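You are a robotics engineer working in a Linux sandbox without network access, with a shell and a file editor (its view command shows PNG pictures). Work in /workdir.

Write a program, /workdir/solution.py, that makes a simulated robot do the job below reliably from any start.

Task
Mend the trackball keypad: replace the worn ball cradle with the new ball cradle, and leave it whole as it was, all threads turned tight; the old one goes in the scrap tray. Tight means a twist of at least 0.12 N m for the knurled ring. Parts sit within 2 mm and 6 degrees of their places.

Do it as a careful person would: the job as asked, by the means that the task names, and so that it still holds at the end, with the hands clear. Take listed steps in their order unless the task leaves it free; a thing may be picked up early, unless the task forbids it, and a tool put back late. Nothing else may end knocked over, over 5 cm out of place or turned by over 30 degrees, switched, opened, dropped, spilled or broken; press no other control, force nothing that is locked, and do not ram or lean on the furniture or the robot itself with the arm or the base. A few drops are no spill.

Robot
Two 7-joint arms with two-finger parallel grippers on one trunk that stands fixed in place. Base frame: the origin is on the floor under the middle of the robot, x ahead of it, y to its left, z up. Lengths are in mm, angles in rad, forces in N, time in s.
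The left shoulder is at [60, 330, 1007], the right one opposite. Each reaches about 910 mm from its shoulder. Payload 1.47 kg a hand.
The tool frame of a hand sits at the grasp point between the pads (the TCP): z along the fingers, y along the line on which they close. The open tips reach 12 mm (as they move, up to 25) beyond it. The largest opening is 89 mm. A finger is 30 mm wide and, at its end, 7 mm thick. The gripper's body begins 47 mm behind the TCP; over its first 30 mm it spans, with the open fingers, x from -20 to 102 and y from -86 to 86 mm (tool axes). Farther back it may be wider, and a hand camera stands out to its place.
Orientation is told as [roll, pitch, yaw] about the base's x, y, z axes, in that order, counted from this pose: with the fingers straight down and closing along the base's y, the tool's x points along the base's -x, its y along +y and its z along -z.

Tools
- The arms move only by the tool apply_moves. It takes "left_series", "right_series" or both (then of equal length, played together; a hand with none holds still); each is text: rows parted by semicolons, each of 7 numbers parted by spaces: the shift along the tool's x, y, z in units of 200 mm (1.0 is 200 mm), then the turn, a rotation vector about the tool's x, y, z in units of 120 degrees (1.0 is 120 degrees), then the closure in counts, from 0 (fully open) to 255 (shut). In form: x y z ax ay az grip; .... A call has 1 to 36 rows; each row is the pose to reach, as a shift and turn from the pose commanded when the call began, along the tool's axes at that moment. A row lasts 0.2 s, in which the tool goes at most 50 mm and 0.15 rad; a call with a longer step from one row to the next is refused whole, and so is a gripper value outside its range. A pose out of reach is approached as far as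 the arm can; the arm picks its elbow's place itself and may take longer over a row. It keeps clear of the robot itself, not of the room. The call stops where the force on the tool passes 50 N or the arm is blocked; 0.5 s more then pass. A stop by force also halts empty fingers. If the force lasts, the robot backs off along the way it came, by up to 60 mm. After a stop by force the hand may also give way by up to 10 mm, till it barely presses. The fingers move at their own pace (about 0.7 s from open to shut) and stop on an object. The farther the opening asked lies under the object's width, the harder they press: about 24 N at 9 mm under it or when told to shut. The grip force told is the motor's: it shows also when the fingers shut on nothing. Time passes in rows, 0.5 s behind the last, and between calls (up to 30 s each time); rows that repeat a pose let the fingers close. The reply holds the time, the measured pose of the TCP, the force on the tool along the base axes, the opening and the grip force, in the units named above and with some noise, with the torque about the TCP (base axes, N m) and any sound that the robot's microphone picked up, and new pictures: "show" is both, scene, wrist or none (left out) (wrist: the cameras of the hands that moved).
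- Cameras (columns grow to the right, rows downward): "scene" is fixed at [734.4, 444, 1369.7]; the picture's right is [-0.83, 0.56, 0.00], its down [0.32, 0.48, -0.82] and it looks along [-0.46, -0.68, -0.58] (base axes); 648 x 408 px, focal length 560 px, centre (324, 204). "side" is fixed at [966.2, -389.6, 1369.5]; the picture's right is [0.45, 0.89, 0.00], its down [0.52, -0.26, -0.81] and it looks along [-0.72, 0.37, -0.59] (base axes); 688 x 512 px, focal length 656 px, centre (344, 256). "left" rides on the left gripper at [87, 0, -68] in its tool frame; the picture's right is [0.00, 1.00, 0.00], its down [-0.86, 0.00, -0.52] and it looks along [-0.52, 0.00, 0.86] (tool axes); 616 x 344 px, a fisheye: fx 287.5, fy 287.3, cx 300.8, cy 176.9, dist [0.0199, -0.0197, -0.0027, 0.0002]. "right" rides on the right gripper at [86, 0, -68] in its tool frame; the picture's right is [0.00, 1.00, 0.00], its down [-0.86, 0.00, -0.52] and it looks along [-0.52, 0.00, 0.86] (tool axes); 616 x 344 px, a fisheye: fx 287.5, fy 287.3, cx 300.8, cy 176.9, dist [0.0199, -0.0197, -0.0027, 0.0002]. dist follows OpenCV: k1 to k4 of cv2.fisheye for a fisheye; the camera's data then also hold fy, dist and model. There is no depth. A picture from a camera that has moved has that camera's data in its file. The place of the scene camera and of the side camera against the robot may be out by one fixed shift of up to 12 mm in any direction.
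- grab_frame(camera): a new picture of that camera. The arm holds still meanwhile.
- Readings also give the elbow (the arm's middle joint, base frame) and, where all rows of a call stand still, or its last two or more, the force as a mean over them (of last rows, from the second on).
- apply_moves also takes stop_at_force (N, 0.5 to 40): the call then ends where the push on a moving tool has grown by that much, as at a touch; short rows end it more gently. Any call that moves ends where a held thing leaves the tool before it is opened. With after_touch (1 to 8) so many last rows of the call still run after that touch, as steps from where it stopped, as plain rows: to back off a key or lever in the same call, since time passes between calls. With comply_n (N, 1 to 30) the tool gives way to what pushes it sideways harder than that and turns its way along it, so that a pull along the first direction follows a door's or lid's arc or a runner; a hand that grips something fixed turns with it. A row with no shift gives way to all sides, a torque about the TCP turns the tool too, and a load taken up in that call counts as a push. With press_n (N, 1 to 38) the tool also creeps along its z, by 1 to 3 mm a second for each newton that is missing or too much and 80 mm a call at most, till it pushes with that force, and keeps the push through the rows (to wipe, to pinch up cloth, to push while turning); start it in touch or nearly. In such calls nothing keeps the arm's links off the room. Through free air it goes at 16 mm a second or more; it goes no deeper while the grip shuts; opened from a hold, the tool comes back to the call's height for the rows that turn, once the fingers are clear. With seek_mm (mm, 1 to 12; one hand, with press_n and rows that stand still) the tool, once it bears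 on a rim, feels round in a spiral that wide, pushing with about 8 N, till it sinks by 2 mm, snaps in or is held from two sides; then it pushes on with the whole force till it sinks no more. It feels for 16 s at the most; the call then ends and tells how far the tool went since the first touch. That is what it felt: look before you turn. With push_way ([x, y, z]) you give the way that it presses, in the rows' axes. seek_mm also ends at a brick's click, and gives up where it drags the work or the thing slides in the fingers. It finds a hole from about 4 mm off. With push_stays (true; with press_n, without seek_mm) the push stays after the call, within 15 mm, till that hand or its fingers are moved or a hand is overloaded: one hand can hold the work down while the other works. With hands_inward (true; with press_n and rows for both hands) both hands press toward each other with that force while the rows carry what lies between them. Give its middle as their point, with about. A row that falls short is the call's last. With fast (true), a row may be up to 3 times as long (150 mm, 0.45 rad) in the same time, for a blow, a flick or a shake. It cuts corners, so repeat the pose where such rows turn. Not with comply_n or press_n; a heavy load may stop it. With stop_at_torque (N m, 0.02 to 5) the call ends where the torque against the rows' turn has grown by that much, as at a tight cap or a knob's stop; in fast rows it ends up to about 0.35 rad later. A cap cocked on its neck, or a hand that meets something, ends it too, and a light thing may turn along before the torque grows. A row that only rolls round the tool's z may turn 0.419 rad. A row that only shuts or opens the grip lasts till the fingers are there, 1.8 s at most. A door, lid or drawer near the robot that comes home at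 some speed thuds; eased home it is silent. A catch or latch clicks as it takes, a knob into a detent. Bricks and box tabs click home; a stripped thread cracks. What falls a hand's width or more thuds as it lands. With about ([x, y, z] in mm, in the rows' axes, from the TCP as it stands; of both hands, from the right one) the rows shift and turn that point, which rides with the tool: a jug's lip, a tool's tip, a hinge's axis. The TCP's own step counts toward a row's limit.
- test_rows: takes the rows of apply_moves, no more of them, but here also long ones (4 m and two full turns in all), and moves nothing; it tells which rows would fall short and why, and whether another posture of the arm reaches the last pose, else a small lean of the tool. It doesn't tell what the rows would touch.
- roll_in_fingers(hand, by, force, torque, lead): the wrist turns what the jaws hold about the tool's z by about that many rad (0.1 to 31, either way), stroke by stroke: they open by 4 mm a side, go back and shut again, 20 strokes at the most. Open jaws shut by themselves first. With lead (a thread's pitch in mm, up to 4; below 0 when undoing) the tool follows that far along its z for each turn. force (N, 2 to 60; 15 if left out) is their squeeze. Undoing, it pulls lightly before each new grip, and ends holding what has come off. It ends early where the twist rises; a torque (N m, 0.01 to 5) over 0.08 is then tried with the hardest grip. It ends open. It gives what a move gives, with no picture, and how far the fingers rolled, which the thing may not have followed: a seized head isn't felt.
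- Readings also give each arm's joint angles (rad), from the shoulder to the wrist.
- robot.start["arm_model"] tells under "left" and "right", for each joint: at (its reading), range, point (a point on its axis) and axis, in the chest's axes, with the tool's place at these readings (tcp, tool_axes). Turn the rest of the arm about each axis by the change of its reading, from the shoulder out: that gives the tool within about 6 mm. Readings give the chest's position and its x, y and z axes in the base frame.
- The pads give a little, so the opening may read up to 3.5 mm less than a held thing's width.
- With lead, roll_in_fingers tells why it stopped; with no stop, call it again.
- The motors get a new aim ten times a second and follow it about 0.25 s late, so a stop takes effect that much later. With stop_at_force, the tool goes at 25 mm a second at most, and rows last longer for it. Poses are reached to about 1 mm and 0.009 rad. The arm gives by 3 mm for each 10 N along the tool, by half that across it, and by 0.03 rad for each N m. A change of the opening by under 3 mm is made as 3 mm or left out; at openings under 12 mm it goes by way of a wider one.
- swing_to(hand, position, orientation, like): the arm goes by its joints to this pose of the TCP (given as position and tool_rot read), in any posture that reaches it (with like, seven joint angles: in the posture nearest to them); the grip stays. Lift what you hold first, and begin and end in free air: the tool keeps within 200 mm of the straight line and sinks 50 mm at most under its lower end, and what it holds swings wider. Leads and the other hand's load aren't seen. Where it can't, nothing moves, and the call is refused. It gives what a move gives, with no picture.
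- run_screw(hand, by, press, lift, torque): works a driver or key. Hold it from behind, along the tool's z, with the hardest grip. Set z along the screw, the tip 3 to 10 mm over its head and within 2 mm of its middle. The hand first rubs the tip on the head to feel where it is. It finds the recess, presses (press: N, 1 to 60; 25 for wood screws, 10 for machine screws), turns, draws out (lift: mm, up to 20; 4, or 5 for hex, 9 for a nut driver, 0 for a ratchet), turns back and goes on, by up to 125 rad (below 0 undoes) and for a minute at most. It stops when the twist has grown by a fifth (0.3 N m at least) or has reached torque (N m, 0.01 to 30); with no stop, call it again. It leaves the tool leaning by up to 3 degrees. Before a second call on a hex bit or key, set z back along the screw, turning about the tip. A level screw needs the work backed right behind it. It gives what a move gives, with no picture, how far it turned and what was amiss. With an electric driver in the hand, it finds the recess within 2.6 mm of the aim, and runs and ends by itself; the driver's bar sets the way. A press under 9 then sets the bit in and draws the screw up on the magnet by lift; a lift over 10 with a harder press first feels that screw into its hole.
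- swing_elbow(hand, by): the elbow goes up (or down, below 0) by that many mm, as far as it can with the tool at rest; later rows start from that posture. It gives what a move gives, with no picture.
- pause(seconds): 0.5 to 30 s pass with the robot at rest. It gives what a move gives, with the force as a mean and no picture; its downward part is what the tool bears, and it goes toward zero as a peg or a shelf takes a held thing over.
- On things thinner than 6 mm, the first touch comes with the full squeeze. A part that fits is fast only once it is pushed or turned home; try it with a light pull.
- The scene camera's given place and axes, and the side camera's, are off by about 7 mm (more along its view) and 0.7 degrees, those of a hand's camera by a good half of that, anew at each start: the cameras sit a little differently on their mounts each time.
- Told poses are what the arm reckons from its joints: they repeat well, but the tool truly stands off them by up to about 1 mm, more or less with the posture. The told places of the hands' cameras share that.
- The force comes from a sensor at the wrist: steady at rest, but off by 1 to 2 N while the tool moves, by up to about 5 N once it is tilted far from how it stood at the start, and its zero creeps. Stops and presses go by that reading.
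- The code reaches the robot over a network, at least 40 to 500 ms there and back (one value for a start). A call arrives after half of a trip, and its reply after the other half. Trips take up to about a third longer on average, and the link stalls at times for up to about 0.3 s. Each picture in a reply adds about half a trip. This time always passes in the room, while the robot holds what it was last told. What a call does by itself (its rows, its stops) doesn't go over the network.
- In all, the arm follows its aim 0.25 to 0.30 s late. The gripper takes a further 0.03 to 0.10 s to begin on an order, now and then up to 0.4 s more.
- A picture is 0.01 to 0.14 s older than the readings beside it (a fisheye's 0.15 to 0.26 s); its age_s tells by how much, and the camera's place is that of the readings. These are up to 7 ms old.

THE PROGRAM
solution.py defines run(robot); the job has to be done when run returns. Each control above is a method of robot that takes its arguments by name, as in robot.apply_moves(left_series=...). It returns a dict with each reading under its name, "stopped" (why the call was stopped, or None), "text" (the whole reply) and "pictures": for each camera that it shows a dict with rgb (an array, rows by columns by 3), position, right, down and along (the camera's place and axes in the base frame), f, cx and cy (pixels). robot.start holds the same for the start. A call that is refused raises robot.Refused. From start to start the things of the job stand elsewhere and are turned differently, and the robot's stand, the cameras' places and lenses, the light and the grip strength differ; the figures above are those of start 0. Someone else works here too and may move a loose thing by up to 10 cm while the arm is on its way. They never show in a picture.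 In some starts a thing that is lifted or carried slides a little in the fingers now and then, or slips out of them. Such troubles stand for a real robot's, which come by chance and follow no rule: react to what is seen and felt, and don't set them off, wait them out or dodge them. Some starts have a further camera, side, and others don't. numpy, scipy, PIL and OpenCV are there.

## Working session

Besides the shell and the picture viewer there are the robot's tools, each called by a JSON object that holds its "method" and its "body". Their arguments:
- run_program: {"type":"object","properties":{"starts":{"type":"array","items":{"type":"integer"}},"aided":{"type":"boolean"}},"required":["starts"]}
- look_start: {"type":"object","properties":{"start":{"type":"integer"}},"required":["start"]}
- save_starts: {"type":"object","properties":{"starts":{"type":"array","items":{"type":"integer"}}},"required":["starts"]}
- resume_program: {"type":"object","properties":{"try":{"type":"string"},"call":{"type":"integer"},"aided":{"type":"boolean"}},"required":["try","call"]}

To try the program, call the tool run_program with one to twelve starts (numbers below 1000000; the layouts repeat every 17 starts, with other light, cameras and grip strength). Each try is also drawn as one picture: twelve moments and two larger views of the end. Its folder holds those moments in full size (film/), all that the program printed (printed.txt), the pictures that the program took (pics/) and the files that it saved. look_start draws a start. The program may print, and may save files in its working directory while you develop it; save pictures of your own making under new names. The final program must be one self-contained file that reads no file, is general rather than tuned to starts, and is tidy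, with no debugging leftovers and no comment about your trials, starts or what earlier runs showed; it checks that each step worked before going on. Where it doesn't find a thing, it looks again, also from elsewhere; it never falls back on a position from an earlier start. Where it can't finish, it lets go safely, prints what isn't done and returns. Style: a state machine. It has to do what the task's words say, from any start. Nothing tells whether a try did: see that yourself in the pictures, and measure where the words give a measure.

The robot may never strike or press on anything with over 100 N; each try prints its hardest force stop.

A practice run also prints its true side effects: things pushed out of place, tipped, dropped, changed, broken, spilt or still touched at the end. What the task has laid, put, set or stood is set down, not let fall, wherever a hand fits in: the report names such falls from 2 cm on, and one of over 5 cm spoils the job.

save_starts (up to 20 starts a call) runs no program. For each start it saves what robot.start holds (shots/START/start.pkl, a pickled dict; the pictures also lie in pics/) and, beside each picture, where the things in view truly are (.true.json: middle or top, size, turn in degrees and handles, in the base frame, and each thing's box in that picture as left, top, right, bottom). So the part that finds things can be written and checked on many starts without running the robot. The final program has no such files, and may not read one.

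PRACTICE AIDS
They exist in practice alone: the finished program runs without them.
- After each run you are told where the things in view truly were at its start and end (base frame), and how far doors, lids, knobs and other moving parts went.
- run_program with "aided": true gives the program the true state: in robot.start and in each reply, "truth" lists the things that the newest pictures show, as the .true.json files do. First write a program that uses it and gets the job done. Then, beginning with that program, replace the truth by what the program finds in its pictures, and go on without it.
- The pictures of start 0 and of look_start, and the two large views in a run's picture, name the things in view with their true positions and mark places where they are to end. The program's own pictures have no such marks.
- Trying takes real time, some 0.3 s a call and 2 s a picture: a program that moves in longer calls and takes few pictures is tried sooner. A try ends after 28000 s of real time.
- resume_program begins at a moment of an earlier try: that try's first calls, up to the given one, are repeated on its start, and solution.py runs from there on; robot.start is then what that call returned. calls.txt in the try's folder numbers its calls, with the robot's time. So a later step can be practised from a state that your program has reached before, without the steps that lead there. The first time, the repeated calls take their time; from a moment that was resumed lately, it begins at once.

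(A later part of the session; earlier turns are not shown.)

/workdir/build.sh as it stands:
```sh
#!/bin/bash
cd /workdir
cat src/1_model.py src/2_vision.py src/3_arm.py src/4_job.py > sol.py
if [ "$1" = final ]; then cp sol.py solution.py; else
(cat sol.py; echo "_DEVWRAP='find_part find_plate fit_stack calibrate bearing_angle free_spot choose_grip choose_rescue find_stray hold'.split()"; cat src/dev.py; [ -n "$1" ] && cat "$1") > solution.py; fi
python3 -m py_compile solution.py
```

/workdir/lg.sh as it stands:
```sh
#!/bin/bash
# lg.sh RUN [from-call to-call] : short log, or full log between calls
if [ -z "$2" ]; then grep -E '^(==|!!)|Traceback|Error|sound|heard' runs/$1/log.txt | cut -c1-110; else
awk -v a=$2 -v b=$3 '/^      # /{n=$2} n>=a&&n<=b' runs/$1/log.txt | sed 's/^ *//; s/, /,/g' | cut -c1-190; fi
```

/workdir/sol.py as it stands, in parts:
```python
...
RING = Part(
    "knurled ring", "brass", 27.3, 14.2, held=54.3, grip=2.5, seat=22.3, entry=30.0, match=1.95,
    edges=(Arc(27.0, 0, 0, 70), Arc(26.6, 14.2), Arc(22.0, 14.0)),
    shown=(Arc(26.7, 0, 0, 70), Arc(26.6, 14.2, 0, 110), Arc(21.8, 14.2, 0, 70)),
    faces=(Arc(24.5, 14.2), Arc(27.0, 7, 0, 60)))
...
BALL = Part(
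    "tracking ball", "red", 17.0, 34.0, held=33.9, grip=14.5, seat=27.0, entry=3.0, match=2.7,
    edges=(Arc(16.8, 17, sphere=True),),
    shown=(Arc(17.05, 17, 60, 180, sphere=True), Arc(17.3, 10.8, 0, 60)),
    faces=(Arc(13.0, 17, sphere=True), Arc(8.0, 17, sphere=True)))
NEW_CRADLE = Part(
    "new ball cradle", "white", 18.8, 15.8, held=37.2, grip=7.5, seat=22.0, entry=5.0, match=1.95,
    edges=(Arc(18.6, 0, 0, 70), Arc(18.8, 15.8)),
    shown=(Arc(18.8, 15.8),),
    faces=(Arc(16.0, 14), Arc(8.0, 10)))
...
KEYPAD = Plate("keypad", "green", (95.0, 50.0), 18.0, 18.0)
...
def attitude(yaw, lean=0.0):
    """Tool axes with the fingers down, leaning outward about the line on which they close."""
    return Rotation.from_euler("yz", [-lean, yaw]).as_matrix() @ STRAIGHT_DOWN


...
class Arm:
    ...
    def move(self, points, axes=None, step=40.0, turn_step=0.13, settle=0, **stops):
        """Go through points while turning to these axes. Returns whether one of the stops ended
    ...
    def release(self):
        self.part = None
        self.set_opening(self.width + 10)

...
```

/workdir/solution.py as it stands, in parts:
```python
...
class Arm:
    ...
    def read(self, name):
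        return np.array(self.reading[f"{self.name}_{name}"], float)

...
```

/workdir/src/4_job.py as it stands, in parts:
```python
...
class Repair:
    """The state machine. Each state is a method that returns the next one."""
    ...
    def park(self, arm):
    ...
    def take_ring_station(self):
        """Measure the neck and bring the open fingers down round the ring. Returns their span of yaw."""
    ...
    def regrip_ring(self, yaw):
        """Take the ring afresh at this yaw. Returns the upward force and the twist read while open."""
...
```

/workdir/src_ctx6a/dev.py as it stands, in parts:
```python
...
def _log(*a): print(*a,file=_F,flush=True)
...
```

```bash
cd /workdir && a=$(grep -m1 -oP '== tighten.*call \K\d+' runs/030_start117/log.txt); ./lg.sh 030_start117 $((a+55)) $((a+110)) | sed 's/ J \[[^]]*\]//' | cut -c1-120
```

```text
# 406 r [669.7,30.6,847.9] [0.0,-0.106,0.286] F [0.3,1.3,0.0] Tz 0.0 w 54.3  
neck [672.56,31.62,799.43]
# 407 r [670.0,32.3,847.4] [-0.002,-0.107,-0.417] F [0.8,1.3,0.0] Tz -0.02 w 54.3  
neck [672.46,31.41,799.43]
# 408 r [670.0,32.3,847.4] [-0.002,-0.107,-0.417] F [0.7,0.6,-0.2] Tz -0.02 w 63.6  
# 409 r [669.6,30.0,847.6] [-0.002,-0.103,0.286] F [0.5,0.8,-0.3] Tz -0.01 w 63.6  
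# 410 r [669.7,30.5,848.3] [0.0,-0.103,0.286] F [0.1,2.2,0.6] Tz 0.01 w 54.9  
neck [672.4,31.62,799.43]
# 411 r [669.7,32.4,848.0] [-0.002,-0.105,-0.415] F [0.8,1.7,2.2] Tz -0.02 w 54.9  
neck [672.35,31.49,799.43]
# 412 r [669.8,32.5,846.8] [-0.002,-0.105,-0.415] F [0.7,0.4,-0.5] Tz -0.02 w 65.3  
# 413 r [670.1,30.2,848.4] [0.002,-0.101,0.285] F [0.3,0.6,-0.4] Tz -0.01 w 65.3  
# 414 r [669.8,30.6,848.2] [0.002,-0.099,0.285] F [0.0,1.0,-0.3] Tz -0.01 w 54.9  
neck [672.33,31.54,799.43]
# 415 r [670.1,32.1,847.8] [0.0,-0.1,-0.414] F [0.6,1.6,-0.1] Tz -0.02 w 54.9  
neck [672.28,31.42,799.43]
# 416 r [670.1,32.1,847.8] [0.0,-0.1,-0.414] F [0.4,0.8,-0.1] Tz -0.02 w 64.4  
# 417 r [669.6,30.9,847.8] [-0.002,-0.105,0.288] F [0.4,0.6,0.0] Tz -0.01 w 64.4  
# 418 r [669.1,30.6,847.3] [0.0,-0.103,0.288] F [-0.4,1.8,-0.2] Tz 0.01 w 54.9  
neck [672.17,31.8,799.43]
# 419 r [669.3,32.5,847.1] [-0.002,-0.103,-0.421] F [0.8,1.9,-0.5] Tz -0.01 w 54.9  
neck [672.06,31.55,799.43]
# 420 r [669.3,32.5,847.2] [-0.002,-0.103,-0.412] F [1.1,0.7,-0.3] Tz -0.02 w 65.3  
# 421 r [669.6,30.0,847.8] [-0.002,-0.105,0.286] F [0.3,1.0,-0.3] Tz -0.02 w 65.3  
# 422 r [669.5,30.5,848.3] [0.0,-0.105,0.285] F [1.1,0.1,0.0] Tz -0.01 w 54.0  
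neck [672.15,31.24,799.43]
# 423 r [669.7,32.5,848.1] [0.0,-0.106,-0.415] F [1.1,1.5,1.6] Tz -0.03 w 54.0  
neck [672.33,31.64,799.43]
# 424 r [669.3,32.0,847.4] [0.0,-0.106,-0.415] F [0.6,0.6,-0.7] Tz -0.02 w 63.6  
# 425 r [669.4,30.7,847.4] [0.0,-0.101,0.285] F [0.6,0.6,-0.4] Tz -0.01 w 63.6  
# 426 r [670.0,30.7,848.2] [0.0,-0.101,0.285] F [0.8,0.5,-0.4] Tz 0.0 w 54.3  
neck [672.38,31.44,799.43]
# 427 r [669.7,31.6,847.9] [-0.002,-0.101,-0.126] F [0.8,1.0,-0.1] Tz -0.16 w 54.3 stopped in row 6: the torque grew by 
neck [672.38,31.38,799.43]
# 428 r [669.7,31.6,847.9] [-0.002,-0.101,-0.117] F [0.3,0.5,-0.2] Tz -0.01 w 64.0  
# 429 r [670.6,30.0,848.7] [-0.003,-0.104,0.293] F [0.7,0.9,-0.1] Tz -0.02 w 64.0  
# 430 r [669.0,30.6,846.9] [-0.003,-0.103,0.293] F [-1.5,0.8,-0.2] Tz 0.0 w 54.3  
neck [672.28,31.7,799.43]
# 431 r [669.0,30.7,846.9] [-0.004,-0.1,0.266] F [-1.3,0.7,-0.3] Tz 0.15 w 54.3  
# 432 r [669.1,30.8,846.9] [-0.002,-0.096,0.243] F [-2.0,0.6,-0.1] Tz 0.16 w 54.3  
# 433 r [669.0,30.9,846.9] [-0.002,-0.096,0.213] F [-1.0,2.1,-0.1] Tz 0.14 w 54.3  
# 434 r [668.9,31.0,846.9] [-0.001,-0.103,0.178] F [-3.3,1.0,-0.3] Tz 0.19 w 54.3  
# 435 r [668.9,31.1,846.9] [-0.003,-0.099,0.154] F [-3.2,1.8,-0.2] Tz 0.19 w 54.3  
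# 436 r [670.1,30.3,847.9] [-0.003,-0.099,0.145] F [0.5,0.8,-0.2] Tz -0.02 w 63.6  
# 437 r [669.7,31.2,898.8] [-0.002,-0.099,0.145] F [0.7,0.6,-0.1] Tz -0.01 w 66.8  
# 438 r [670.6,31.1,899.1] [0.005,-0.049,0.29] F [0.3,0.7,-0.3] Tz -0.01 w 66.8  
pic 56
find_plate keypad [676.78,92.43,4.85] 120 799.43 -> [680.28,95.93,4.85]
fit_stack (new ball cradle tracking ball ball collar knurled ring) [676.74,34.84,799.43] -> ([673.35,31.26,799.43] 18.50
== inspect knurled ring right call 440 t 635.9
# 441 r [313.9,-473.3,1124.0] [-0.002,-0.002,-0.754] F [0.4,0.9,-0.3] Tz -0.01 w 66.8  
# 442 l [588.1,257.3,872.0] [0.0,-0.002,0.114] F [0.4,-0.2,-0.3] Tz 0.0 w 65.3  
pic 57
find_part worn ball cradle [588.46,255.84,803.43] 130 support -> [588.17,255.41,803.43]
find_plate scrap tray [588.17,255.41,803.43] 60 799.43 -> [589.67,255.41,1.57]
# 445 l [587.9,257.2,897.8] [0.0,-0.002,0.112] F [0.1,-0.1,-0.8] Tz -0.01 w 65.3  
# 446 l [310.0,470.2,1122.6] [0.005,0.0,0.756] F [0.2,-0.3,-0.3] Tz -0.02 w 65.3  
```

```bash
cd /workdir && ./lg.sh 030_start117 44 100 | sed 's/ J \[[^]]*\]//' | cut -c1-120 | awk '/^neck/{printf "      %s\n",$0;next}{printf "%s\n",$0}' | paste -sd' ' | sed 's/# /\n/g' | cut -c1-150
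```

```text
45 r [604.5,32.2,1031.3] [-0.004,-0.052,0.341] F [0.4,0.4,-0.1] Tz -0.01 w 65.7   pic 12 
48 r [673.6,32.8,897.8] [0.004,-0.105,0.285] F [0.0,0.7,0.4] Tz -0.01 w 66.0   pic 13 find_plate keypad [679.3,94.4,4.85] 120 799.43 -> [682.8,97.9,4.
51 r [673.6,31.5,898.1] [0.004,-0.105,0.286] F [0.5,0.1,-0.1] Tz 0.0 w 65.7   
52 r [673.5,32.0,847.0] [0.004,-0.105,0.286] F [0.4,0.4,-0.2] Tz -0.01 w 65.7   
53 r [673.4,34.2,848.1] [0.002,-0.107,-0.417] F [0.6,0.7,0.6] Tz -0.02 w 65.7   
54 r [673.4,34.2,847.8] [-0.002,-0.106,-0.419] F [0.3,0.2,0.2] Tz -0.03 w 54.0         neck [675.86,33.11,799.43] 
55 r [673.3,33.6,848.1] [0.0,-0.108,-0.018] F [3.6,2.6,-0.1] Tz -0.08 w 54.0         neck [675.87,33.95,799.43] 
56 r [672.8,32.7,848.3] [0.0,-0.108,-0.018] F [0.5,0.2,-0.4] Tz -0.01 w 63.6   
57 r [674.2,34.5,848.1] [0.004,-0.108,-0.424] F [0.4,0.2,-0.2] Tz -0.01 w 63.6   
58 r [673.8,34.1,847.9] [0.0,-0.107,-0.424] F [-0.7,-1.6,0.2] Tz -0.04 w 54.0         neck [675.47,33.06,799.43] 
59 r [673.3,33.2,848.2] [0.002,-0.108,0.281] F [2.9,1.6,-0.3] Tz -0.03 w 54.0         neck [675.22,33.92,799.43] 
60 r [672.6,32.2,848.4] [0.0,-0.106,0.283] F [0.4,0.1,-0.2] Tz -0.01 w 63.6   
61 r [673.1,34.6,847.4] [0.0,-0.105,-0.417] F [0.3,0.1,0.3] Tz -0.01 w 63.6   
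62 r [673.0,34.2,847.8] [-0.002,-0.105,-0.417] F [-0.4,-2.2,0.8] Tz -0.03 w 54.3         neck [674.81,32.99,799.43] 
63 r [672.8,33.1,848.1] [0.0,-0.112,0.281] F [2.7,2.0,-0.5] Tz -0.03 w 54.3         neck [674.58,33.8,799.43] 
64 r [672.3,31.9,848.0] [-0.007,-0.106,0.281] F [0.3,0.5,-0.2] Tz -0.01 w 64.0   
65 r [672.3,34.7,847.6] [0.002,-0.107,-0.42] F [0.5,0.6,0.1] Tz -0.02 w 64.0   
66 r [672.2,34.3,848.1] [0.0,-0.107,-0.42] F [-0.4,-1.1,1.0] Tz -0.02 w 54.9         neck [674.3,33.17,799.43] 
67 r [672.4,32.6,848.2] [0.002,-0.108,0.281] F [2.6,2.8,-0.2] Tz -0.04 w 54.9         neck [674.21,33.48,799.43] 
68 r [672.1,32.6,847.9] [-0.005,-0.103,0.281] F [0.4,0.1,-0.2] Tz 0.0 w 65.3   
69 r [671.9,33.7,847.6] [0.002,-0.108,-0.417] F [0.7,0.3,-0.8] Tz -0.01 w 65.3   
70 r [671.6,34.2,847.6] [0.004,-0.108,-0.417] F [0.3,0.9,-0.6] Tz -0.01 w 54.9         neck [674.14,33.33,799.43] 
71 r [671.6,32.3,847.8] [0.004,-0.107,0.283] F [0.0,-0.4,-0.3] Tz 0.0 w 54.9         neck [674.21,33.1,799.43] 
72 r [671.6,32.3,847.9] [0.004,-0.107,0.283] F [0.3,0.1,-0.3] Tz -0.01 w 64.4   
73 r [672.2,33.7,847.7] [0.0,-0.103,-0.417] F [0.7,0.4,-0.1] Tz -0.01 w 64.4   
74 r [672.1,34.2,848.1] [0.002,-0.103,-0.415] F [1.1,2.1,0.8] Tz -0.01 w 54.3         neck [674.44,33.61,799.43] 
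75 r [671.8,32.3,848.5] [0.002,-0.103,0.279] F [0.7,-0.2,0.0] Tz 0.01 w 54.3         neck [674.59,33.09,799.43] 
76 r [671.8,32.3,848.5] [0.002,-0.103,0.279] F [0.7,0.0,-0.2] Tz 0.0 w 64.0   
77 r [671.5,33.7,848.0] [0.002,-0.108,-0.421] F [0.4,0.4,-0.3] Tz -0.03 w 64.0   
78 r [671.5,34.1,848.3] [0.004,-0.106,-0.421] F [0.1,1.2,0.1] Tz -0.01 w 54.0         neck [674.56,33.02,799.43] 
79 r [671.8,32.3,848.4] [0.002,-0.105,0.279] F [-0.2,0.5,-0.5] Tz -0.01 w 54.0         neck [674.5,33.21,799.43] 
80 r [671.8,32.3,848.5] [0.002,-0.105,0.279] F [0.1,0.4,-0.6] Tz -0.01 w 63.6   
81 r [671.6,34.1,848.2] [0.002,-0.103,-0.42] F [0.8,0.0,-0.1] Tz -0.01 w 63.6   
82 r [671.8,34.0,848.5] [0.002,-0.103,-0.42] F [0.2,0.6,-0.6] Tz -0.02 w 54.9         neck [674.41,32.99,799.43] 
83 r [671.6,31.9,848.6] [0.002,-0.105,0.279] F [0.0,-0.5,-0.3] Tz -0.03 w 54.9         neck [674.49,32.7,799.43] 
84 r [671.6,31.9,848.6] [0.002,-0.105,0.279] F [0.3,0.5,-0.7] Tz -0.01 w 65.3   
85 r [671.8,33.2,847.4] [-0.002,-0.107,-0.421] F [0.5,0.4,-0.4] Tz -0.02 w 65.3   
86 r [671.9,34.1,848.1] [0.0,-0.107,-0.421] F [0.7,1.0,0.7] Tz 0.0 w 54.9         neck [674.65,33.06,799.43] 
87 r [671.7,32.0,848.2] [0.002,-0.108,0.283] F [0.7,0.8,-0.1] Tz 0.01 w 54.9         neck [674.67,33.0,799.43] 
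88 r [671.7,32.0,848.3] [0.002,-0.108,0.283] F [1.1,0.4,-0.1] Tz 0.0 w 64.4   
89 r [672.3,33.9,848.0] [-0.002,-0.105,-0.42] F [0.5,0.1,-0.6] Tz 0.0 w 64.4   
90 r [672.4,33.9,847.9] [-0.002,-0.107,-0.42] F [0.4,0.2,-0.4] Tz -0.02 w 54.9         neck [674.63,32.91,799.43] 
91 r [671.9,32.4,848.2] [0.0,-0.105,0.283] F [0.3,0.0,0.0] Tz 0.0 w 54.9         neck [674.56,33.16,799.43] 
92 r [671.9,32.3,848.3] [0.0,-0.107,0.283] F [0.5,0.3,-0.1] Tz -0.01 w 65.3   
93 r [672.1,33.2,848.0] [0.004,-0.106,-0.422] F [0.7,0.2,0.0] Tz -0.01 w 65.3   
94 r [672.0,33.6,847.9] [0.004,-0.106,-0.421] F [0.1,0.1,0.0] Tz -0.01 w 54.0         neck [674.34,32.67,799.43] 
95 r [671.7,31.9,848.5] [0.002,-0.108,0.284] F [2.2,2.8,-0.5] Tz -0.03 w 54.0         neck [674.24,33.01,799.43] 
96 r [671.6,31.7,848.2] [-0.005,-0.103,0.287] F [0.6,0.3,-0.5] Tz 0.0 w 63.6   
97 r [671.5,33.5,847.8] [0.002,-0.106,-0.417] F [0.6,0.1,-0.4] Tz -0.01 w 63.6   
98 r [671.6,33.8,848.1] [0.003,-0.106,-0.415] F [0.9,1.0,0.4] Tz 0.0 w 54.3         neck [674.21,32.94,799.43] 
99 r [671.7,32.0,848.5] [0.004,-0.107,0.279] F [0.0,-0.2,-0.2] Tz 0.0 w 54.3         neck [674.25,32.8,799.43] 
100 r [671.7,32.0,848.6] [0.004,-0.107,0.279] F [0.2,0.5,-0.3] Tz -0.01 w 64.0  
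```

```bash
cd /workdir && ./lg.sh 030_start107 183 202 | sed 's/ J \[[^]]*\]//' | cut -c1-130; ./build.sh final; awk 'length>120{print FILENAME": "FNR": "length}' solution.py; wc solution.py; python3 -m pyflakes solution.py 2>&1 | head; python3 - <<'E'
import ast,re,collections
src=open('/workdir/solution.py').read(); t=ast.parse(src)
names=set()
for n in ast.walk(t):
    if isinstance(n,(ast.FunctionDef,ast.ClassDef)): names.add(n.name)
    if isinstance(n,ast.Name) and isinstance(n.ctx,ast.Store): names.add(n.id)
    if isinstance(n,ast.Attribute) and isinstance(n.ctx,ast.Store): names.add(n.attr)
    if isinstance(n,ast.arg): names.add(n.arg)
print([n for n in sorted(names) if len(re.findall(r'\b'+n+r'\b',src))<2])
print([l.strip() for l in src.split('\n') if re.search(r'\b(open\(|pickle|truth|start \d|trial|debug)',l)])
E
```

```text
# 183 r [483.9,-232.3,898.8] [0.005,-0.004,-0.021] F [0.1,0.1,-0.6] Tz -0.01 w 66.1  
# 184 r [520.0,-127.6,898.7] [-0.003,0.0,-0.332] F [0.1,0.0,-0.6] Tz -0.01 w 66.1  
pic 27
find_plate keypad [542.93,-70.4,4.52] 120 800.28 -> [546.43,-70.4,4.52]
fit_stack () [523.2,-127.01,800.28] -> ([518.92,-127.23,800.28] 18.00 1.68)
# 187 r [485.3,-232.9,873.0] [0.0,0.0,-0.026] F [0.0,0.2,-0.3] Tz 0.0 w 66.1  
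pic 28
find_part new ball cradle [484.93,-233.5,800.28] 130 support -> [484.76,-233.54,800.28]
# 190 r [485.1,-232.9,873.0] [0.0,0.002,-0.026] F [0.0,0.1,-0.2] Tz 0.0 w 50.4  
# 191 r [484.9,-232.5,831.7] [0.0,0.002,-0.026] F [-0.1,0.2,-0.6] Tz -0.01 w 50.0  
# 192 r [484.7,-232.5,831.6] [0.0,0.002,-0.026] F [-0.3,0.2,-0.6] Tz 0.0 w 27.3  
!! TROUBLE the fingers didn't find the new ball cradle call 192
== recover new ball cradle right call 192 t 341.4
# 193 r [485.3,-233.6,899.3] [0.0,0.002,-0.026] F [-0.1,0.2,-0.8] Tz -0.01 w 27.3  
== fetch new ball cradle right call 193 t 343.9
# 194 r [485.0,-233.4,873.4] [0.0,0.002,-0.026] F [0.1,0.1,-0.5] Tz 0.0 w 66.5  
pic 29
find_part new ball cradle [484.76,-233.54,800.28] 130 support -> [445.12,-197.97,800.28]
# 197 r [484.6,-233.2,899.0] [0.0,0.002,-0.026] F [-0.3,0.1,-0.5] Tz -0.01 w 66.1  
# 198 r [445.3,-198.0,872.7] [0.0,-0.002,0.077] F [-0.3,0.0,-0.4] Tz -0.01 w 66.1  
pic 30
find_part new ball cradle [445.12,-197.97,800.28] 130 support -> [445.12,-197.71,800.28]
bearing_angle [445.12,-197.71,800.28] -> 0.58
choose_grip new ball cradle [445.12,-197.71,800.28] [518.92,-127.23,800.28] -> (0.90 1.25 0.00)
# 201 r [444.8,-198.1,899.2] [0.002,-0.001,0.077] F [0.2,0.4,-0.7] Tz -0.01 w 66.1  
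# 202 r [519.2,-127.5,899.3] [0.0,-0.002,-0.836] F [-0.2,0.4,-0.5] Tz 0.0 w 66.1  
pic 31
find_plate keypad [542.15,-70.63,4.52] 120 800.28 -> [545.65,-72.13,4.52]
fit_stack () [522.42,-128.73,800.28] -> ([518.78,-127.17,800.28] 18.00 1.68)
 1535  8954 75339 solution.py
python3.13: No module named pyflakes
[]
[]
```

```bash
cd /workdir && cat > ex/shift.py <<'E'


# fault injection (dev): believe a plate to be up to 9 cm from where it is
_done=set(); _r=[]
def _shift(self,plate,key,angles):
    if key in _done: return np.zeros(3)
    if not _r: _r.append(np.random.default_rng(int(abs(self.robot.start['right_position'][0])*10)))
    _done.add(key); a=np.radians(_r[0].uniform(*angles)); d=_r[0].uniform(45,95)*np.array([np.cos(a),np.sin(a),0])
    self.plates[plate]=self.plates[plate]+d
    if plate is KEYPAD: self.neck=self.neck+d
    print('SHIFT',key,d.round()); _log('!! SHIFT',key,d.round()); return d
_rd=Repair.reach_down
def _rd2(self,part,point,yaw):
    if part in self.stack and part in (RING,BALL): point=point+_shift(self,KEYPAD,'take '+part.name,(160,290))
    return _rd(self,part,point,yaw)
Repair.reach_down=_rd2
_in=Repair.insert
def insert(self):
    if self.arm.part in (NEW_CRADLE,RING): _shift(self,KEYPAD,'insert '+self.arm.part.name,(100,290))
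    return _in(self)
Repair.insert=insert
_ct=Repair.carry_to_tray
def _ct2(self,tray):
    _shift(self,tray,tray.name,(100,260)); return _ct(self,tray)
Repair.carry_to_tray=_ct2
E
./build.sh ex/shift.py
```

```text
(no output)
```

{"method": "run_program", "body": {"starts": [52,55,63], "aided": true}}

```text
start 52: the program ran to its end; ended at 817 s after 483 calls; force stops 0; side effects: none; picture: runs/031_start52/film.png
truly, at the start (base frame, mm): trackball keypad middle [585.0, -13.0, 814.0], turned -74.0 degrees; ball cradle middle [450.0, -310.0, 808.0], turned 62.0 degrees; tracking ball middle [590.0, -74.0, 844.0], turned -74.0 degrees; ball collar middle [590.0, -74.0, 838.0], turned -74.0 degrees; knurled ring middle [590.0, -74.0, 825.0], turned -74.0 degrees; scrap tray inside top [444.0, 30.0, 804.0], turned 88.0 degrees; dummy spring middle [485.0, -395.0, 814.0], turned -90.0 degrees; parts dish middle [580.0, -195.0, 809.0], turned -90.0 degrees; giant switch housing middle [485.0, -475.0, 812.0], turned -87.0 degrees; contact leaf middle [585.0, -431.0, 819.0], turned -90.0 degrees; scrap tray middle [444.0, 30.0, 809.0], turned 88.0 degrees; slotted holder middle [585.0, -455.0, 806.0], turned -90.0 degrees; light module middle [585.0, -481.0, 819.0], turned -90.0 degrees; keyboard switch middle [720.0, -259.0, 812.0], turned -84.0 degrees; keyboard switch middle [721.0, -295.0, 812.0], turned -89.0 degrees; keyboard switch middle [718.0, -330.0, 812.0], turned -98.0 degrees
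truly, at the end (base frame, mm): trackball keypad middle [585.0, -13.0, 814.0], turned -74.0 degrees; ball cradle middle [590.0, -74.0, 830.0], turned 45.0 degrees; tracking ball middle [590.0, -74.0, 844.0], turned -37.0 degrees; ball collar middle [590.0, -74.0, 838.0], turned -74.0 degrees; knurled ring middle [590.0, -74.0, 825.0], turned 128.0 degrees; worn ball cradle middle [445.0, 30.0, 812.0], turned -85.0 degrees; scrap tray inside top [444.0, 30.0, 804.0], turned 88.0 degrees; water jug middle [550.0, 440.0, 884.0], turned 90.0 degrees; giant switch housing middle [485.0, -475.0, 812.0], turned -87.0 degrees; dummy spring middle [485.0, -395.0, 814.0], turned -90.0 degrees; lamp plinth middle [540.0, -590.0, 810.0], turned -90.0 degrees; light module middle [585.0, -481.0, 819.0], turned -90.0 degrees; contact leaf middle [585.0, -431.0, 819.0], turned -90.0 degrees; slotted holder middle [585.0, -455.0, 806.0], turned -90.0 degrees; electric screwdriver middle [545.0, 257.0, 808.0], turned -10.0 degrees
truly, parts that move: switch opener lever turns from 60 (shut) to 0 (open) degrees: 60 at the start, 60 to 60 on the way, 60 at the end
SHIFT take knurled ring [-74.  20.   0.]
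unscrew: the fingers didn't find the knurled ring
SHIFT take tracking ball [ -4. -50.   0.]
fetch: the fingers met something beside the tracking ball
SHIFT parts dish [-72. -16.   0.]
SHIFT scrap tray [-66. -20.   0.]
SHIFT insert new ball cradle [-34. -37.   0.]
insert: the keypad has been moved
fetch: a thing has been moved
SHIFT insert knurled ring [-55. -25.   0.]
insert: the keypad has been moved
fetch: a thing has been moved
The ring is tight at 0.20 N m.
The keypad is mended, and the worn cradle is in the scrap tray.

start 55: the program ran to its end; ended at 777 s after 461 calls; force stops 0; side effects: none; picture: runs/031_start55/film.png
truly, at the start (base frame, mm): trackball keypad middle [603.0, -53.0, 814.0], turned -85.0 degrees; ball cradle middle [503.0, -145.0, 808.0], turned 13.0 degrees; tracking ball middle [597.0, -114.0, 844.0], turned -85.0 degrees; ball collar middle [597.0, -114.0, 838.0], turned -85.0 degrees; knurled ring middle [597.0, -114.0, 825.0], turned -85.0 degrees; scrap tray inside top [535.0, 105.0, 804.0], turned -90.0 degrees; scrap tray middle [535.0, 105.0, 809.0], turned -90.0 degrees; dummy spring middle [535.0, -445.0, 814.0], turned -90.0 degrees; electric screwdriver middle [595.0, 207.0, 808.0], turned -10.0 degrees; parts dish middle [630.0, -245.0, 809.0], turned -90.0 degrees; giant switch housing middle [535.0, -525.0, 812.0], turned -87.0 degrees; water jug middle [600.0, 390.0, 884.0], turned 90.0 degrees; contact leaf middle [635.0, -481.0, 819.0], turned -90.0 degrees; slotted holder middle [635.0, -505.0, 806.0], turned -90.0 degrees
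truly, at the end (base frame, mm): trackball keypad middle [602.0, -54.0, 814.0], turned -85.0 degrees; ball cradle middle [595.0, -115.0, 830.0], turned 34.0 degrees; tracking ball middle [595.0, -115.0, 844.0], turned -47.0 degrees; ball collar middle [595.0, -115.0, 838.0], turned -83.0 degrees; knurled ring middle [595.0, -115.0, 825.0], turned 42.0 degrees; worn ball cradle middle [537.0, 104.0, 812.0], turned -96.0 degrees; scrap tray inside top [535.0, 105.0, 804.0], turned -90.0 degrees; dummy spring middle [535.0, -445.0, 814.0], turned -90.0 degrees; giant switch housing middle [535.0, -525.0, 812.0], turned -87.0 degrees; water jug middle [600.0, 390.0, 884.0], turned 90.0 degrees; contact leaf middle [635.0, -481.0, 819.0], turned -90.0 degrees; light module middle [635.0, -531.0, 819.0], turned -90.0 degrees
truly, parts that move: switch opener lever turns from 60 (shut) to 0 (open) degrees: 60 at the start, 60 to 60 on the way, 60 at the end
SHIFT take knurled ring [-11. -49.   0.]
unscrew: the fingers met something beside the knurled ring
SHIFT take tracking ball [-46. -40.   0.]
fetch: the fingers didn't find the tracking ball
SHIFT parts dish [-20.  60.   0.]
SHIFT scrap tray [-61.   3.   0.]
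SHIFT insert new ball cradle [-33. -47.   0.]
insert: the keypad has been moved
fetch: a thing has been moved
SHIFT insert knurled ring [-12. -56.   0.]
insert: the keypad has been moved
fetch: a thing has been moved
The ring is tight at 0.20 N m.
The keypad is mended, and the worn cradle is in the scrap tray.

start 63: the program ran to its end; ended at 706 s after 481 calls; force stops 0; side effects: none; picture: runs/031_start63/film.png
truly, at the start (base frame, mm): trackball keypad middle [532.0, 43.0, 814.0], turned -86.0 degrees; ball cradle middle [417.0, 56.0, 808.0], turned 164.0 degrees; tracking ball middle [524.0, -18.0, 844.0], turned -86.0 degrees; ball collar middle [524.0, -18.0, 838.0], turned -86.0 degrees; knurled ring middle [524.0, -18.0, 825.0], turned -86.0 degrees; scrap tray inside top [485.0, 205.0, 804.0], turned -90.0 degrees; scrap tray middle [485.0, 205.0, 809.0], turned -90.0 degrees; electric screwdriver middle [545.0, 307.0, 808.0], turned -10.0 degrees; parts dish middle [580.0, -145.0, 809.0], turned -90.0 degrees; dummy spring middle [485.0, -345.0, 814.0], turned -90.0 degrees; water jug middle [550.0, 490.0, 884.0], turned 90.0 degrees; contact leaf middle [585.0, -381.0, 819.0], turned -90.0 degrees; giant switch housing middle [485.0, -425.0, 812.0], turned -87.0 degrees; switch opener lever middle [751.0, 10.0, 1016.0], turned to 60.0 degrees (shut 60.0, open 0.0); slotted holder middle [585.0, -405.0, 806.0], turned -90.0 degrees; light module middle [585.0, -431.0, 819.0], turned -90.0 degrees
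truly, at the end (base frame, mm): trackball keypad middle [532.0, 43.0, 814.0], turned -86.0 degrees; ball cradle middle [525.0, -17.0, 830.0], turned 154.0 degrees; tracking ball middle [525.0, -17.0, 844.0], turned -52.0 degrees; ball collar middle [524.0, -17.0, 838.0], turned -85.0 degrees; knurled ring middle [524.0, -17.0, 825.0], turned 113.0 degrees; worn ball cradle middle [488.0, 205.0, 812.0], turned -105.0 degrees; scrap tray inside top [485.0, 205.0, 804.0], turned -90.0 degrees; water jug middle [550.0, 490.0, 884.0], turned 90.0 degrees; giant switch housing middle [485.0, -425.0, 812.0], turned -87.0 degrees; dummy spring middle [485.0, -345.0, 814.0], turned -90.0 degrees; lamp plinth middle [540.0, -540.0, 810.0], turned -90.0 degrees; light module middle [585.0, -431.0, 819.0], turned -90.0 degrees; electric screwdriver middle [545.0, 307.0, 808.0], turned -10.0 degrees; contact leaf middle [585.0, -381.0, 819.0], turned -90.0 degrees; slotted holder middle [585.0, -405.0, 806.0], turned -90.0 degrees; scrap tray middle [485.0, 205.0, 809.0], turned -90.0 degrees
truly, parts that move: switch opener lever turns from 60 (shut) to 0 (open) degrees: 60 at the start, 60 to 60 on the way, 60 at the end
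SHIFT take knurled ring [-61.  11.   0.]
unscrew: the fingers didn't find the knurled ring
SHIFT take tracking ball [-25. -77.   0.]
fetch: the fingers didn't find the tracking ball
SHIFT parts dish [-23. -46.   0.]
SHIFT scrap tray [-75. -23.   0.]
SHIFT insert new ball cradle [ 13. -50.   0.]
insert: the keypad has been moved
fetch: a thing has been moved
SHIFT insert knurled ring [-46.  26.   0.]
insert: the keypad has been moved
fetch: a thing has been moved
The ring is tight at 0.20 N m.
The keypad is mended, and the worn cradle is in the scrap tray.
```

```bash
cd /workdir && cat > ex/breakaway.py <<'E'


# dev: measure the twist needed to loosen the ring after the job
def inspect(self):
    low,high=self.take_ring_station(); arm=self.arm
    rest=self.regrip_ring(low)[1]; tw=[]
    for yaw in np.arange(low+0.015,low+0.33,0.015):
        arm.move(arm.aim,attitude(yaw,self.lean)); tw.append(round(float(rest-arm.twist),2))
    print('LOOSEN',tw); arm.release(); self.park(arm)
Repair.inspect=inspect
E
./build.sh ex/breakaway.py
```

```text
(no output)
```

{"method": "run_program", "body": {"starts": [66,59,64], "aided": true}}

```text
start 66: the program ran to its end; ended at 726 s after 465 calls; force stops 0; side effects: none; picture: runs/032_start66/film.png
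truly, at the start (base frame, mm): trackball keypad middle [677.0, 95.0, 814.0], turned -81.0 degrees; ball cradle middle [601.0, -138.0, 808.0], turned -58.0 degrees; tracking ball middle [675.0, 34.0, 844.0], turned -81.0 degrees; ball collar middle [675.0, 34.0, 838.0], turned -81.0 degrees; knurled ring middle [675.0, 34.0, 825.0], turned -81.0 degrees; scrap tray inside top [585.0, 255.0, 804.0], turned -90.0 degrees; dummy spring middle [585.0, -295.0, 814.0], turned -90.0 degrees; giant switch housing middle [585.0, -375.0, 812.0], turned -87.0 degrees; parts dish middle [680.0, -95.0, 809.0], turned -90.0 degrees; contact leaf middle [685.0, -331.0, 819.0], turned -90.0 degrees; scrap tray middle [585.0, 255.0, 809.0], turned -90.0 degrees; slotted holder middle [685.0, -355.0, 806.0], turned -90.0 degrees; light module middle [685.0, -381.0, 819.0], turned -90.0 degrees; electric screwdriver middle [645.0, 357.0, 808.0], turned -10.0 degrees
truly, at the end (base frame, mm): trackball keypad middle [677.0, 93.0, 814.0], turned -81.0 degrees; ball cradle middle [673.0, 32.0, 830.0], turned -82.0 degrees; tracking ball middle [673.0, 32.0, 844.0], turned -88.0 degrees; ball collar middle [673.0, 32.0, 838.0], turned -82.0 degrees; knurled ring middle [674.0, 32.0, 825.0], turned 51.0 degrees; worn ball cradle middle [588.0, 256.0, 812.0], turned -64.0 degrees; scrap tray inside top [585.0, 255.0, 804.0], turned -90.0 degrees; giant switch housing middle [585.0, -375.0, 812.0], turned -87.0 degrees; water jug middle [650.0, 540.0, 884.0], turned 90.0 degrees; dummy spring middle [585.0, -295.0, 814.0], turned -90.0 degrees
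truly, parts that move: switch opener lever turns from 60 (shut) to 0 (open) degrees: 60 at the start, 60 to 60 on the way, 60 at the end
The ring is tight at 0.21 N m.
LOOSEN [0.18, 0.18, 0.17, 0.17, 0.16, 0.16, 0.13, 0.14, 0.13, 0.13, 0.13, 0.1, 0.11, 0.1, 0.09, 0.08, 0.09, 0.07, 0.07, 0.05, 0.06]

start 59: the program ran to its end; ended at 570 s after 382 calls; force stops 0; side effects: none; picture: runs/032_start59/film.png
truly, at the start (base frame, mm): trackball keypad middle [472.0, -57.0, 814.0], turned -97.0 degrees; ball cradle middle [403.0, -260.0, 808.0], turned 22.0 degrees; tracking ball middle [453.0, -115.0, 844.0], turned -97.0 degrees; ball collar middle [453.0, -115.0, 838.0], turned -97.0 degrees; knurled ring middle [453.0, -115.0, 825.0], turned -97.0 degrees; scrap tray inside top [435.0, 105.0, 804.0], turned -90.0 degrees; scrap tray middle [435.0, 105.0, 809.0], turned -90.0 degrees; parts dish middle [530.0, -245.0, 809.0], turned -90.0 degrees; electric screwdriver middle [495.0, 207.0, 808.0], turned -10.0 degrees; dummy spring middle [435.0, -445.0, 814.0], turned -90.0 degrees; switch opener lever middle [701.0, -90.0, 1016.0], turned to 60.0 degrees (shut 60.0, open 0.0); water jug middle [500.0, 390.0, 884.0], turned 90.0 degrees; contact leaf middle [535.0, -481.0, 819.0], turned -90.0 degrees; giant switch housing middle [435.0, -525.0, 812.0], turned -87.0 degrees; keyboard switch middle [670.0, -309.0, 812.0], turned -84.0 degrees; slotted holder middle [535.0, -505.0, 806.0], turned -90.0 degrees
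truly, at the end (base frame, mm): trackball keypad middle [471.0, -58.0, 814.0], turned -97.0 degrees; ball cradle middle [451.0, -116.0, 830.0], turned 22.0 degrees; tracking ball middle [451.0, -116.0, 844.0], turned -95.0 degrees; ball collar middle [451.0, -115.0, 838.0], turned -98.0 degrees; knurled ring middle [452.0, -116.0, 825.0], turned 128.0 degrees; worn ball cradle middle [437.0, 104.0, 812.0], turned -111.0 degrees; scrap tray inside top [435.0, 105.0, 804.0], turned -90.0 degrees; water jug middle [500.0, 390.0, 884.0], turned 90.0 degrees; dummy spring middle [435.0, -445.0, 814.0], turned -90.0 degrees; giant switch housing middle [435.0, -525.0, 812.0], turned -87.0 degrees; contact leaf middle [535.0, -481.0, 819.0], turned -90.0 degrees; light module middle [535.0, -531.0, 819.0], turned -90.0 degrees; slotted holder middle [535.0, -505.0, 806.0], turned -90.0 degrees; lamp plinth middle [490.0, -640.0, 810.0], turned -90.0 degrees; electric screwdriver middle [495.0, 207.0, 808.0], turned -10.0 degrees; parts dish middle [530.0, -245.0, 809.0], turned -90.0 degrees
truly, parts that move: switch opener lever turns from 60 (shut) to 0 (open) degrees: 60 at the start, 60 to 60 on the way, 60 at the end
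The ring is tight at 0.20 N m.
LOOSEN [0.17, 0.18, 0.21, 0.2, 0.2, 0.19, 0.19, 0.17, 0.17, 0.14, 0.16, 0.13, 0.14, 0.12, 0.13, 0.1, 0.11, 0.08, 0.1, 0.08, 0.08, 0.06]

start 64: the program ran to its end; ended at 894 s after 484 calls; force stops 0; side effects: none; picture: runs/032_start64/film.png
truly, at the start (base frame, mm): trackball keypad middle [580.0, -59.0, 814.0], turned -89.0 degrees; ball cradle middle [603.0, -215.0, 808.0], turned -175.0 degrees; tracking ball middle [570.0, -120.0, 844.0], turned -89.0 degrees; ball collar middle [570.0, -120.0, 838.0], turned -89.0 degrees; knurled ring middle [570.0, -120.0, 825.0], turned -89.0 degrees; scrap tray inside top [585.0, 105.0, 804.0], turned -90.0 degrees; scrap tray middle [585.0, 105.0, 809.0], turned -90.0 degrees; electric screwdriver middle [645.0, 207.0, 808.0], turned -10.0 degrees; dummy spring middle [585.0, -445.0, 814.0], turned -90.0 degrees
truly, at the end (base frame, mm): trackball keypad middle [580.0, -60.0, 814.0], turned -89.0 degrees; ball cradle middle [569.0, -120.0, 830.0], turned 153.0 degrees; tracking ball middle [569.0, -120.0, 844.0], turned -87.0 degrees; ball collar middle [569.0, -120.0, 838.0], turned -94.0 degrees; knurled ring middle [569.0, -120.0, 825.0], turned 99.0 degrees; worn ball cradle middle [587.0, 105.0, 812.0], turned -98.0 degrees; scrap tray inside top [585.0, 105.0, 804.0], turned -90.0 degrees; dummy spring middle [585.0, -445.0, 814.0], turned -90.0 degrees; giant switch housing middle [585.0, -525.0, 812.0], turned -87.0 degrees; water jug middle [650.0, 390.0, 884.0], turned 90.0 degrees
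truly, parts that move: switch opener lever turns from 60 (shut) to 0 (open) degrees: 60 at the start, 60 to 60 on the way, 60 at the end
insert: the knurled ring doesn't go into its seat
The ring is tight at 0.22 N m.
LOOSEN [0.12, 0.1, 0.18, 0.18, 0.18, 0.17, 0.17, 0.17, 0.16, 0.15, 0.14, 0.14, 0.13, 0.12, 0.12, 0.1, 0.09, 0.09, 0.08, 0.08, 0.07, 0.06]
```

```bash
cd /workdir && a=$(grep -m1 -oP '== fetch knurled ring.*call \K\d+' runs/032_start64/log.txt); ./lg.sh 032_start64 $((a+3)) $((a+95)) | sed 's/ J \[[^]]*\]//; s/Tz [-0-9.]* //; s/stopped in row/STOP/' | cut -c1-110 | grep -v "w 5[45].[0-9] *$" | head -90
```

```text
# 279 r [695.9,-120.3,898.8] [0.0,0.002,0.068] F [-0.7,0.0,0.3] w 66.0  
# 280 r [568.7,-120.5,899.1] [0.002,0.0,0.143] F [-0.4,-0.2,0.5] w 66.0  
pic 42
find_plate keypad [580.72,-59.89,4.71] 120 800.26 -> [584.22,-56.89,4.71]
fit_stack (new ball cradle tracking ball ball collar) [572.22,-116.89,800.26] -> ([568.98,-119.91,800.26] 18.0
# 283 r [619.5,-120.5,899.1] [0.002,0.002,0.068] F [-0.4,0.2,0.3] w 66.0  
# 284 r [696.6,-120.4,873.0] [-0.002,-0.002,0.068] F [-0.5,0.1,0.6] w 66.0  
pic 43
find_part knurled ring [696.3,-120.57,800.26] 130 support -> [696.09,-120.59,800.26]
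# 287 r [696.6,-120.4,873.3] [0.0,-0.002,0.066] F [-0.4,0.0,0.8] w 66.0  
# 288 r [696.1,-120.3,824.6] [-0.002,-0.002,0.066] F [-0.4,0.1,0.5] w 66.0  
hold knurled ring [696.09,-120.59,800.26] -> None
TRUE knurled ring [697.0,-120.0,811.0] 104.0 0
== insert knurled ring right call 290 t 541.9
TRUE knurled ring [697.0,-120.0,849.0] 104.0 0
TRUE knurled ring [570.0,-120.0,874.0] 108.0 0
pic 44
INHAND knurled ring [0.28,-0.22,0.0] tilt 0.2 
TRUE knurled ring [570.0,-119.0,858.0] 109.0 0
TRUE knurled ring [570.0,-119.0,859.0] 109.0 0
TRUE knurled ring [570.0,-119.0,834.0] 109.0 0
TRUE ball cradle [570.0,-119.0,830.0] 150.0 0
TRUE ball collar [569.0,-119.0,838.0] -89.0 0
TRUE knurled ring [570.0,-120.0,829.0] 109.0 0
# 298 r [569.2,-120.2,850.1] [0.002,0.002,0.142] F [-1.8,-0.5,-0.4] w 54.1 STOP 8: F 
TRUE knurled ring [570.0,-119.0,832.0] 109.0 0
TRUE ball collar [570.0,-120.0,838.0] -89.0 0
TRUE knurled ring [570.0,-120.0,831.0] 109.0 0
TRUE trackball keypad [580.0,-60.0,814.0] -88.0 0
TRUE ball cradle [570.0,-121.0,830.0] 150.0 0
TRUE tracking ball [570.0,-121.0,844.0] -89.0 1
TRUE knurled ring [570.0,-120.0,829.0] 109.0 0
# 301 r [569.4,-120.5,849.9] [0.002,0.0,0.141] F [-0.4,0.1,1.0] w 54.1 STOP 6: F 
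TRUE knurled ring [570.0,-120.0,832.0] 109.0 0
TRUE knurled ring [570.0,-120.0,831.0] 109.0 0
TRUE knurled ring [570.0,-120.0,829.0] 109.0 0
# 304 r [569.7,-120.2,849.9] [0.002,0.0,0.141] F [-0.6,0.0,1.0] w 54.1 STOP 6: F 
TRUE knurled ring [570.0,-120.0,832.0] 109.0 0
TRUE trackball keypad [580.0,-59.0,814.0] -88.0 0
TRUE ball cradle [570.0,-119.0,830.0] 151.0 0
TRUE tracking ball [570.0,-119.0,844.0] -88.0 1
TRUE ball collar [570.0,-119.0,838.0] -89.0 0
TRUE knurled ring [570.0,-119.0,831.0] 109.0 0
TRUE knurled ring [570.0,-119.0,829.0] 109.0 0
# 307 r [570.1,-119.3,850.2] [0.002,0.0,0.141] F [-0.7,0.1,0.9] w 54.1 STOP 6: F 
TRUE knurled ring [570.0,-119.0,831.0] 109.0 0
TRUE trackball keypad [580.0,-60.0,814.0] -89.0 0
TRUE ball cradle [570.0,-121.0,830.0] 152.0 0
TRUE tracking ball [570.0,-121.0,844.0] -89.0 2
TRUE ball collar [570.0,-121.0,838.0] -89.0 0
TRUE knurled ring [570.0,-121.0,831.0] 109.0 1
TRUE knurled ring [570.0,-120.0,829.0] 109.0 1
# 310 r [569.4,-120.7,850.6] [0.002,0.0,0.141] F [-0.6,0.1,0.6] w 54.1 STOP 5: F 
TRUE knurled ring [570.0,-120.0,831.0] 109.0 1
TRUE ball collar [570.0,-120.0,838.0] -89.0 0
TRUE knurled ring [569.0,-120.0,831.0] 109.0 1
TRUE trackball keypad [580.0,-59.0,814.0] -89.0 0
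TRUE ball cradle [570.0,-119.0,830.0] 150.0 0
TRUE tracking ball [570.0,-119.0,844.0] -90.0 2
TRUE ball collar [569.0,-119.0,838.0] -90.0 0
TRUE knurled ring [569.0,-119.0,829.0] 109.0 1
# 313 r [568.8,-119.5,850.5] [0.002,0.0,0.141] F [-0.2,-0.2,0.4] w 54.1 STOP 4: F 
TRUE knurled ring [569.0,-119.0,831.0] 109.0 1
TRUE ball cradle [570.0,-119.0,830.0] 151.0 0
TRUE ball collar [570.0,-119.0,838.0] -90.0 0
TRUE knurled ring [569.0,-120.0,830.0] 109.0 0
TRUE knurled ring [570.0,-120.0,829.0] 109.0 0
# 316 r [570.3,-120.1,851.8] [0.002,0.0,0.141] F [-0.6,0.2,0.4] w 54.1 STOP 3: F 
TRUE knurled ring [570.0,-119.0,831.0] 109.0 0
TRUE trackball keypad [579.0,-60.0,814.0] -89.0 0
TRUE ball cradle [568.0,-120.0,830.0] 151.0 0
TRUE tracking ball [568.0,-120.0,844.0] -89.0 3
TRUE ball collar [569.0,-120.0,838.0] -90.0 0
TRUE knurled ring [568.0,-121.0,831.0] 109.0 0
TRUE knurled ring [569.0,-121.0,829.0] 109.0 0
# 319 r [568.9,-120.9,852.0] [0.002,0.0,0.141] F [-0.3,0.2,0.6] w 54.1 STOP 6: F 
TRUE knurled ring [568.0,-121.0,831.0] 109.0 0
TRUE knurled ring [568.0,-120.0,829.0] 109.0 0
# 322 r [568.5,-120.5,851.9] [0.002,0.0,0.141] F [-0.4,0.2,0.6] w 54.1 STOP 5: F 
TRUE knurled ring [568.0,-120.0,831.0] 109.0 0
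TRUE knurled ring [569.0,-120.0,831.0] 109.0 0
TRUE knurled ring [569.0,-120.0,829.0] 109.0 0
# 325 r [569.4,-120.6,851.9] [0.002,0.002,0.141] F [-4.1,0.4,1.0] w 54.1 STOP 5: F 
TRUE knurled ring [569.0,-120.0,831.0] 109.0 0
TRUE trackball keypad [580.0,-60.0,814.0] -89.0 0
TRUE trackball keypad [580.0,-59.0,814.0] -89.0 0
TRUE ball cradle [569.0,-119.0,830.0] 151.0 0
TRUE tracking ball [569.0,-119.0,844.0] -89.0 2
TRUE ball collar [569.0,-119.0,838.0] -90.0 0
TRUE knurled ring [569.0,-119.0,829.0] 110.0 0
```

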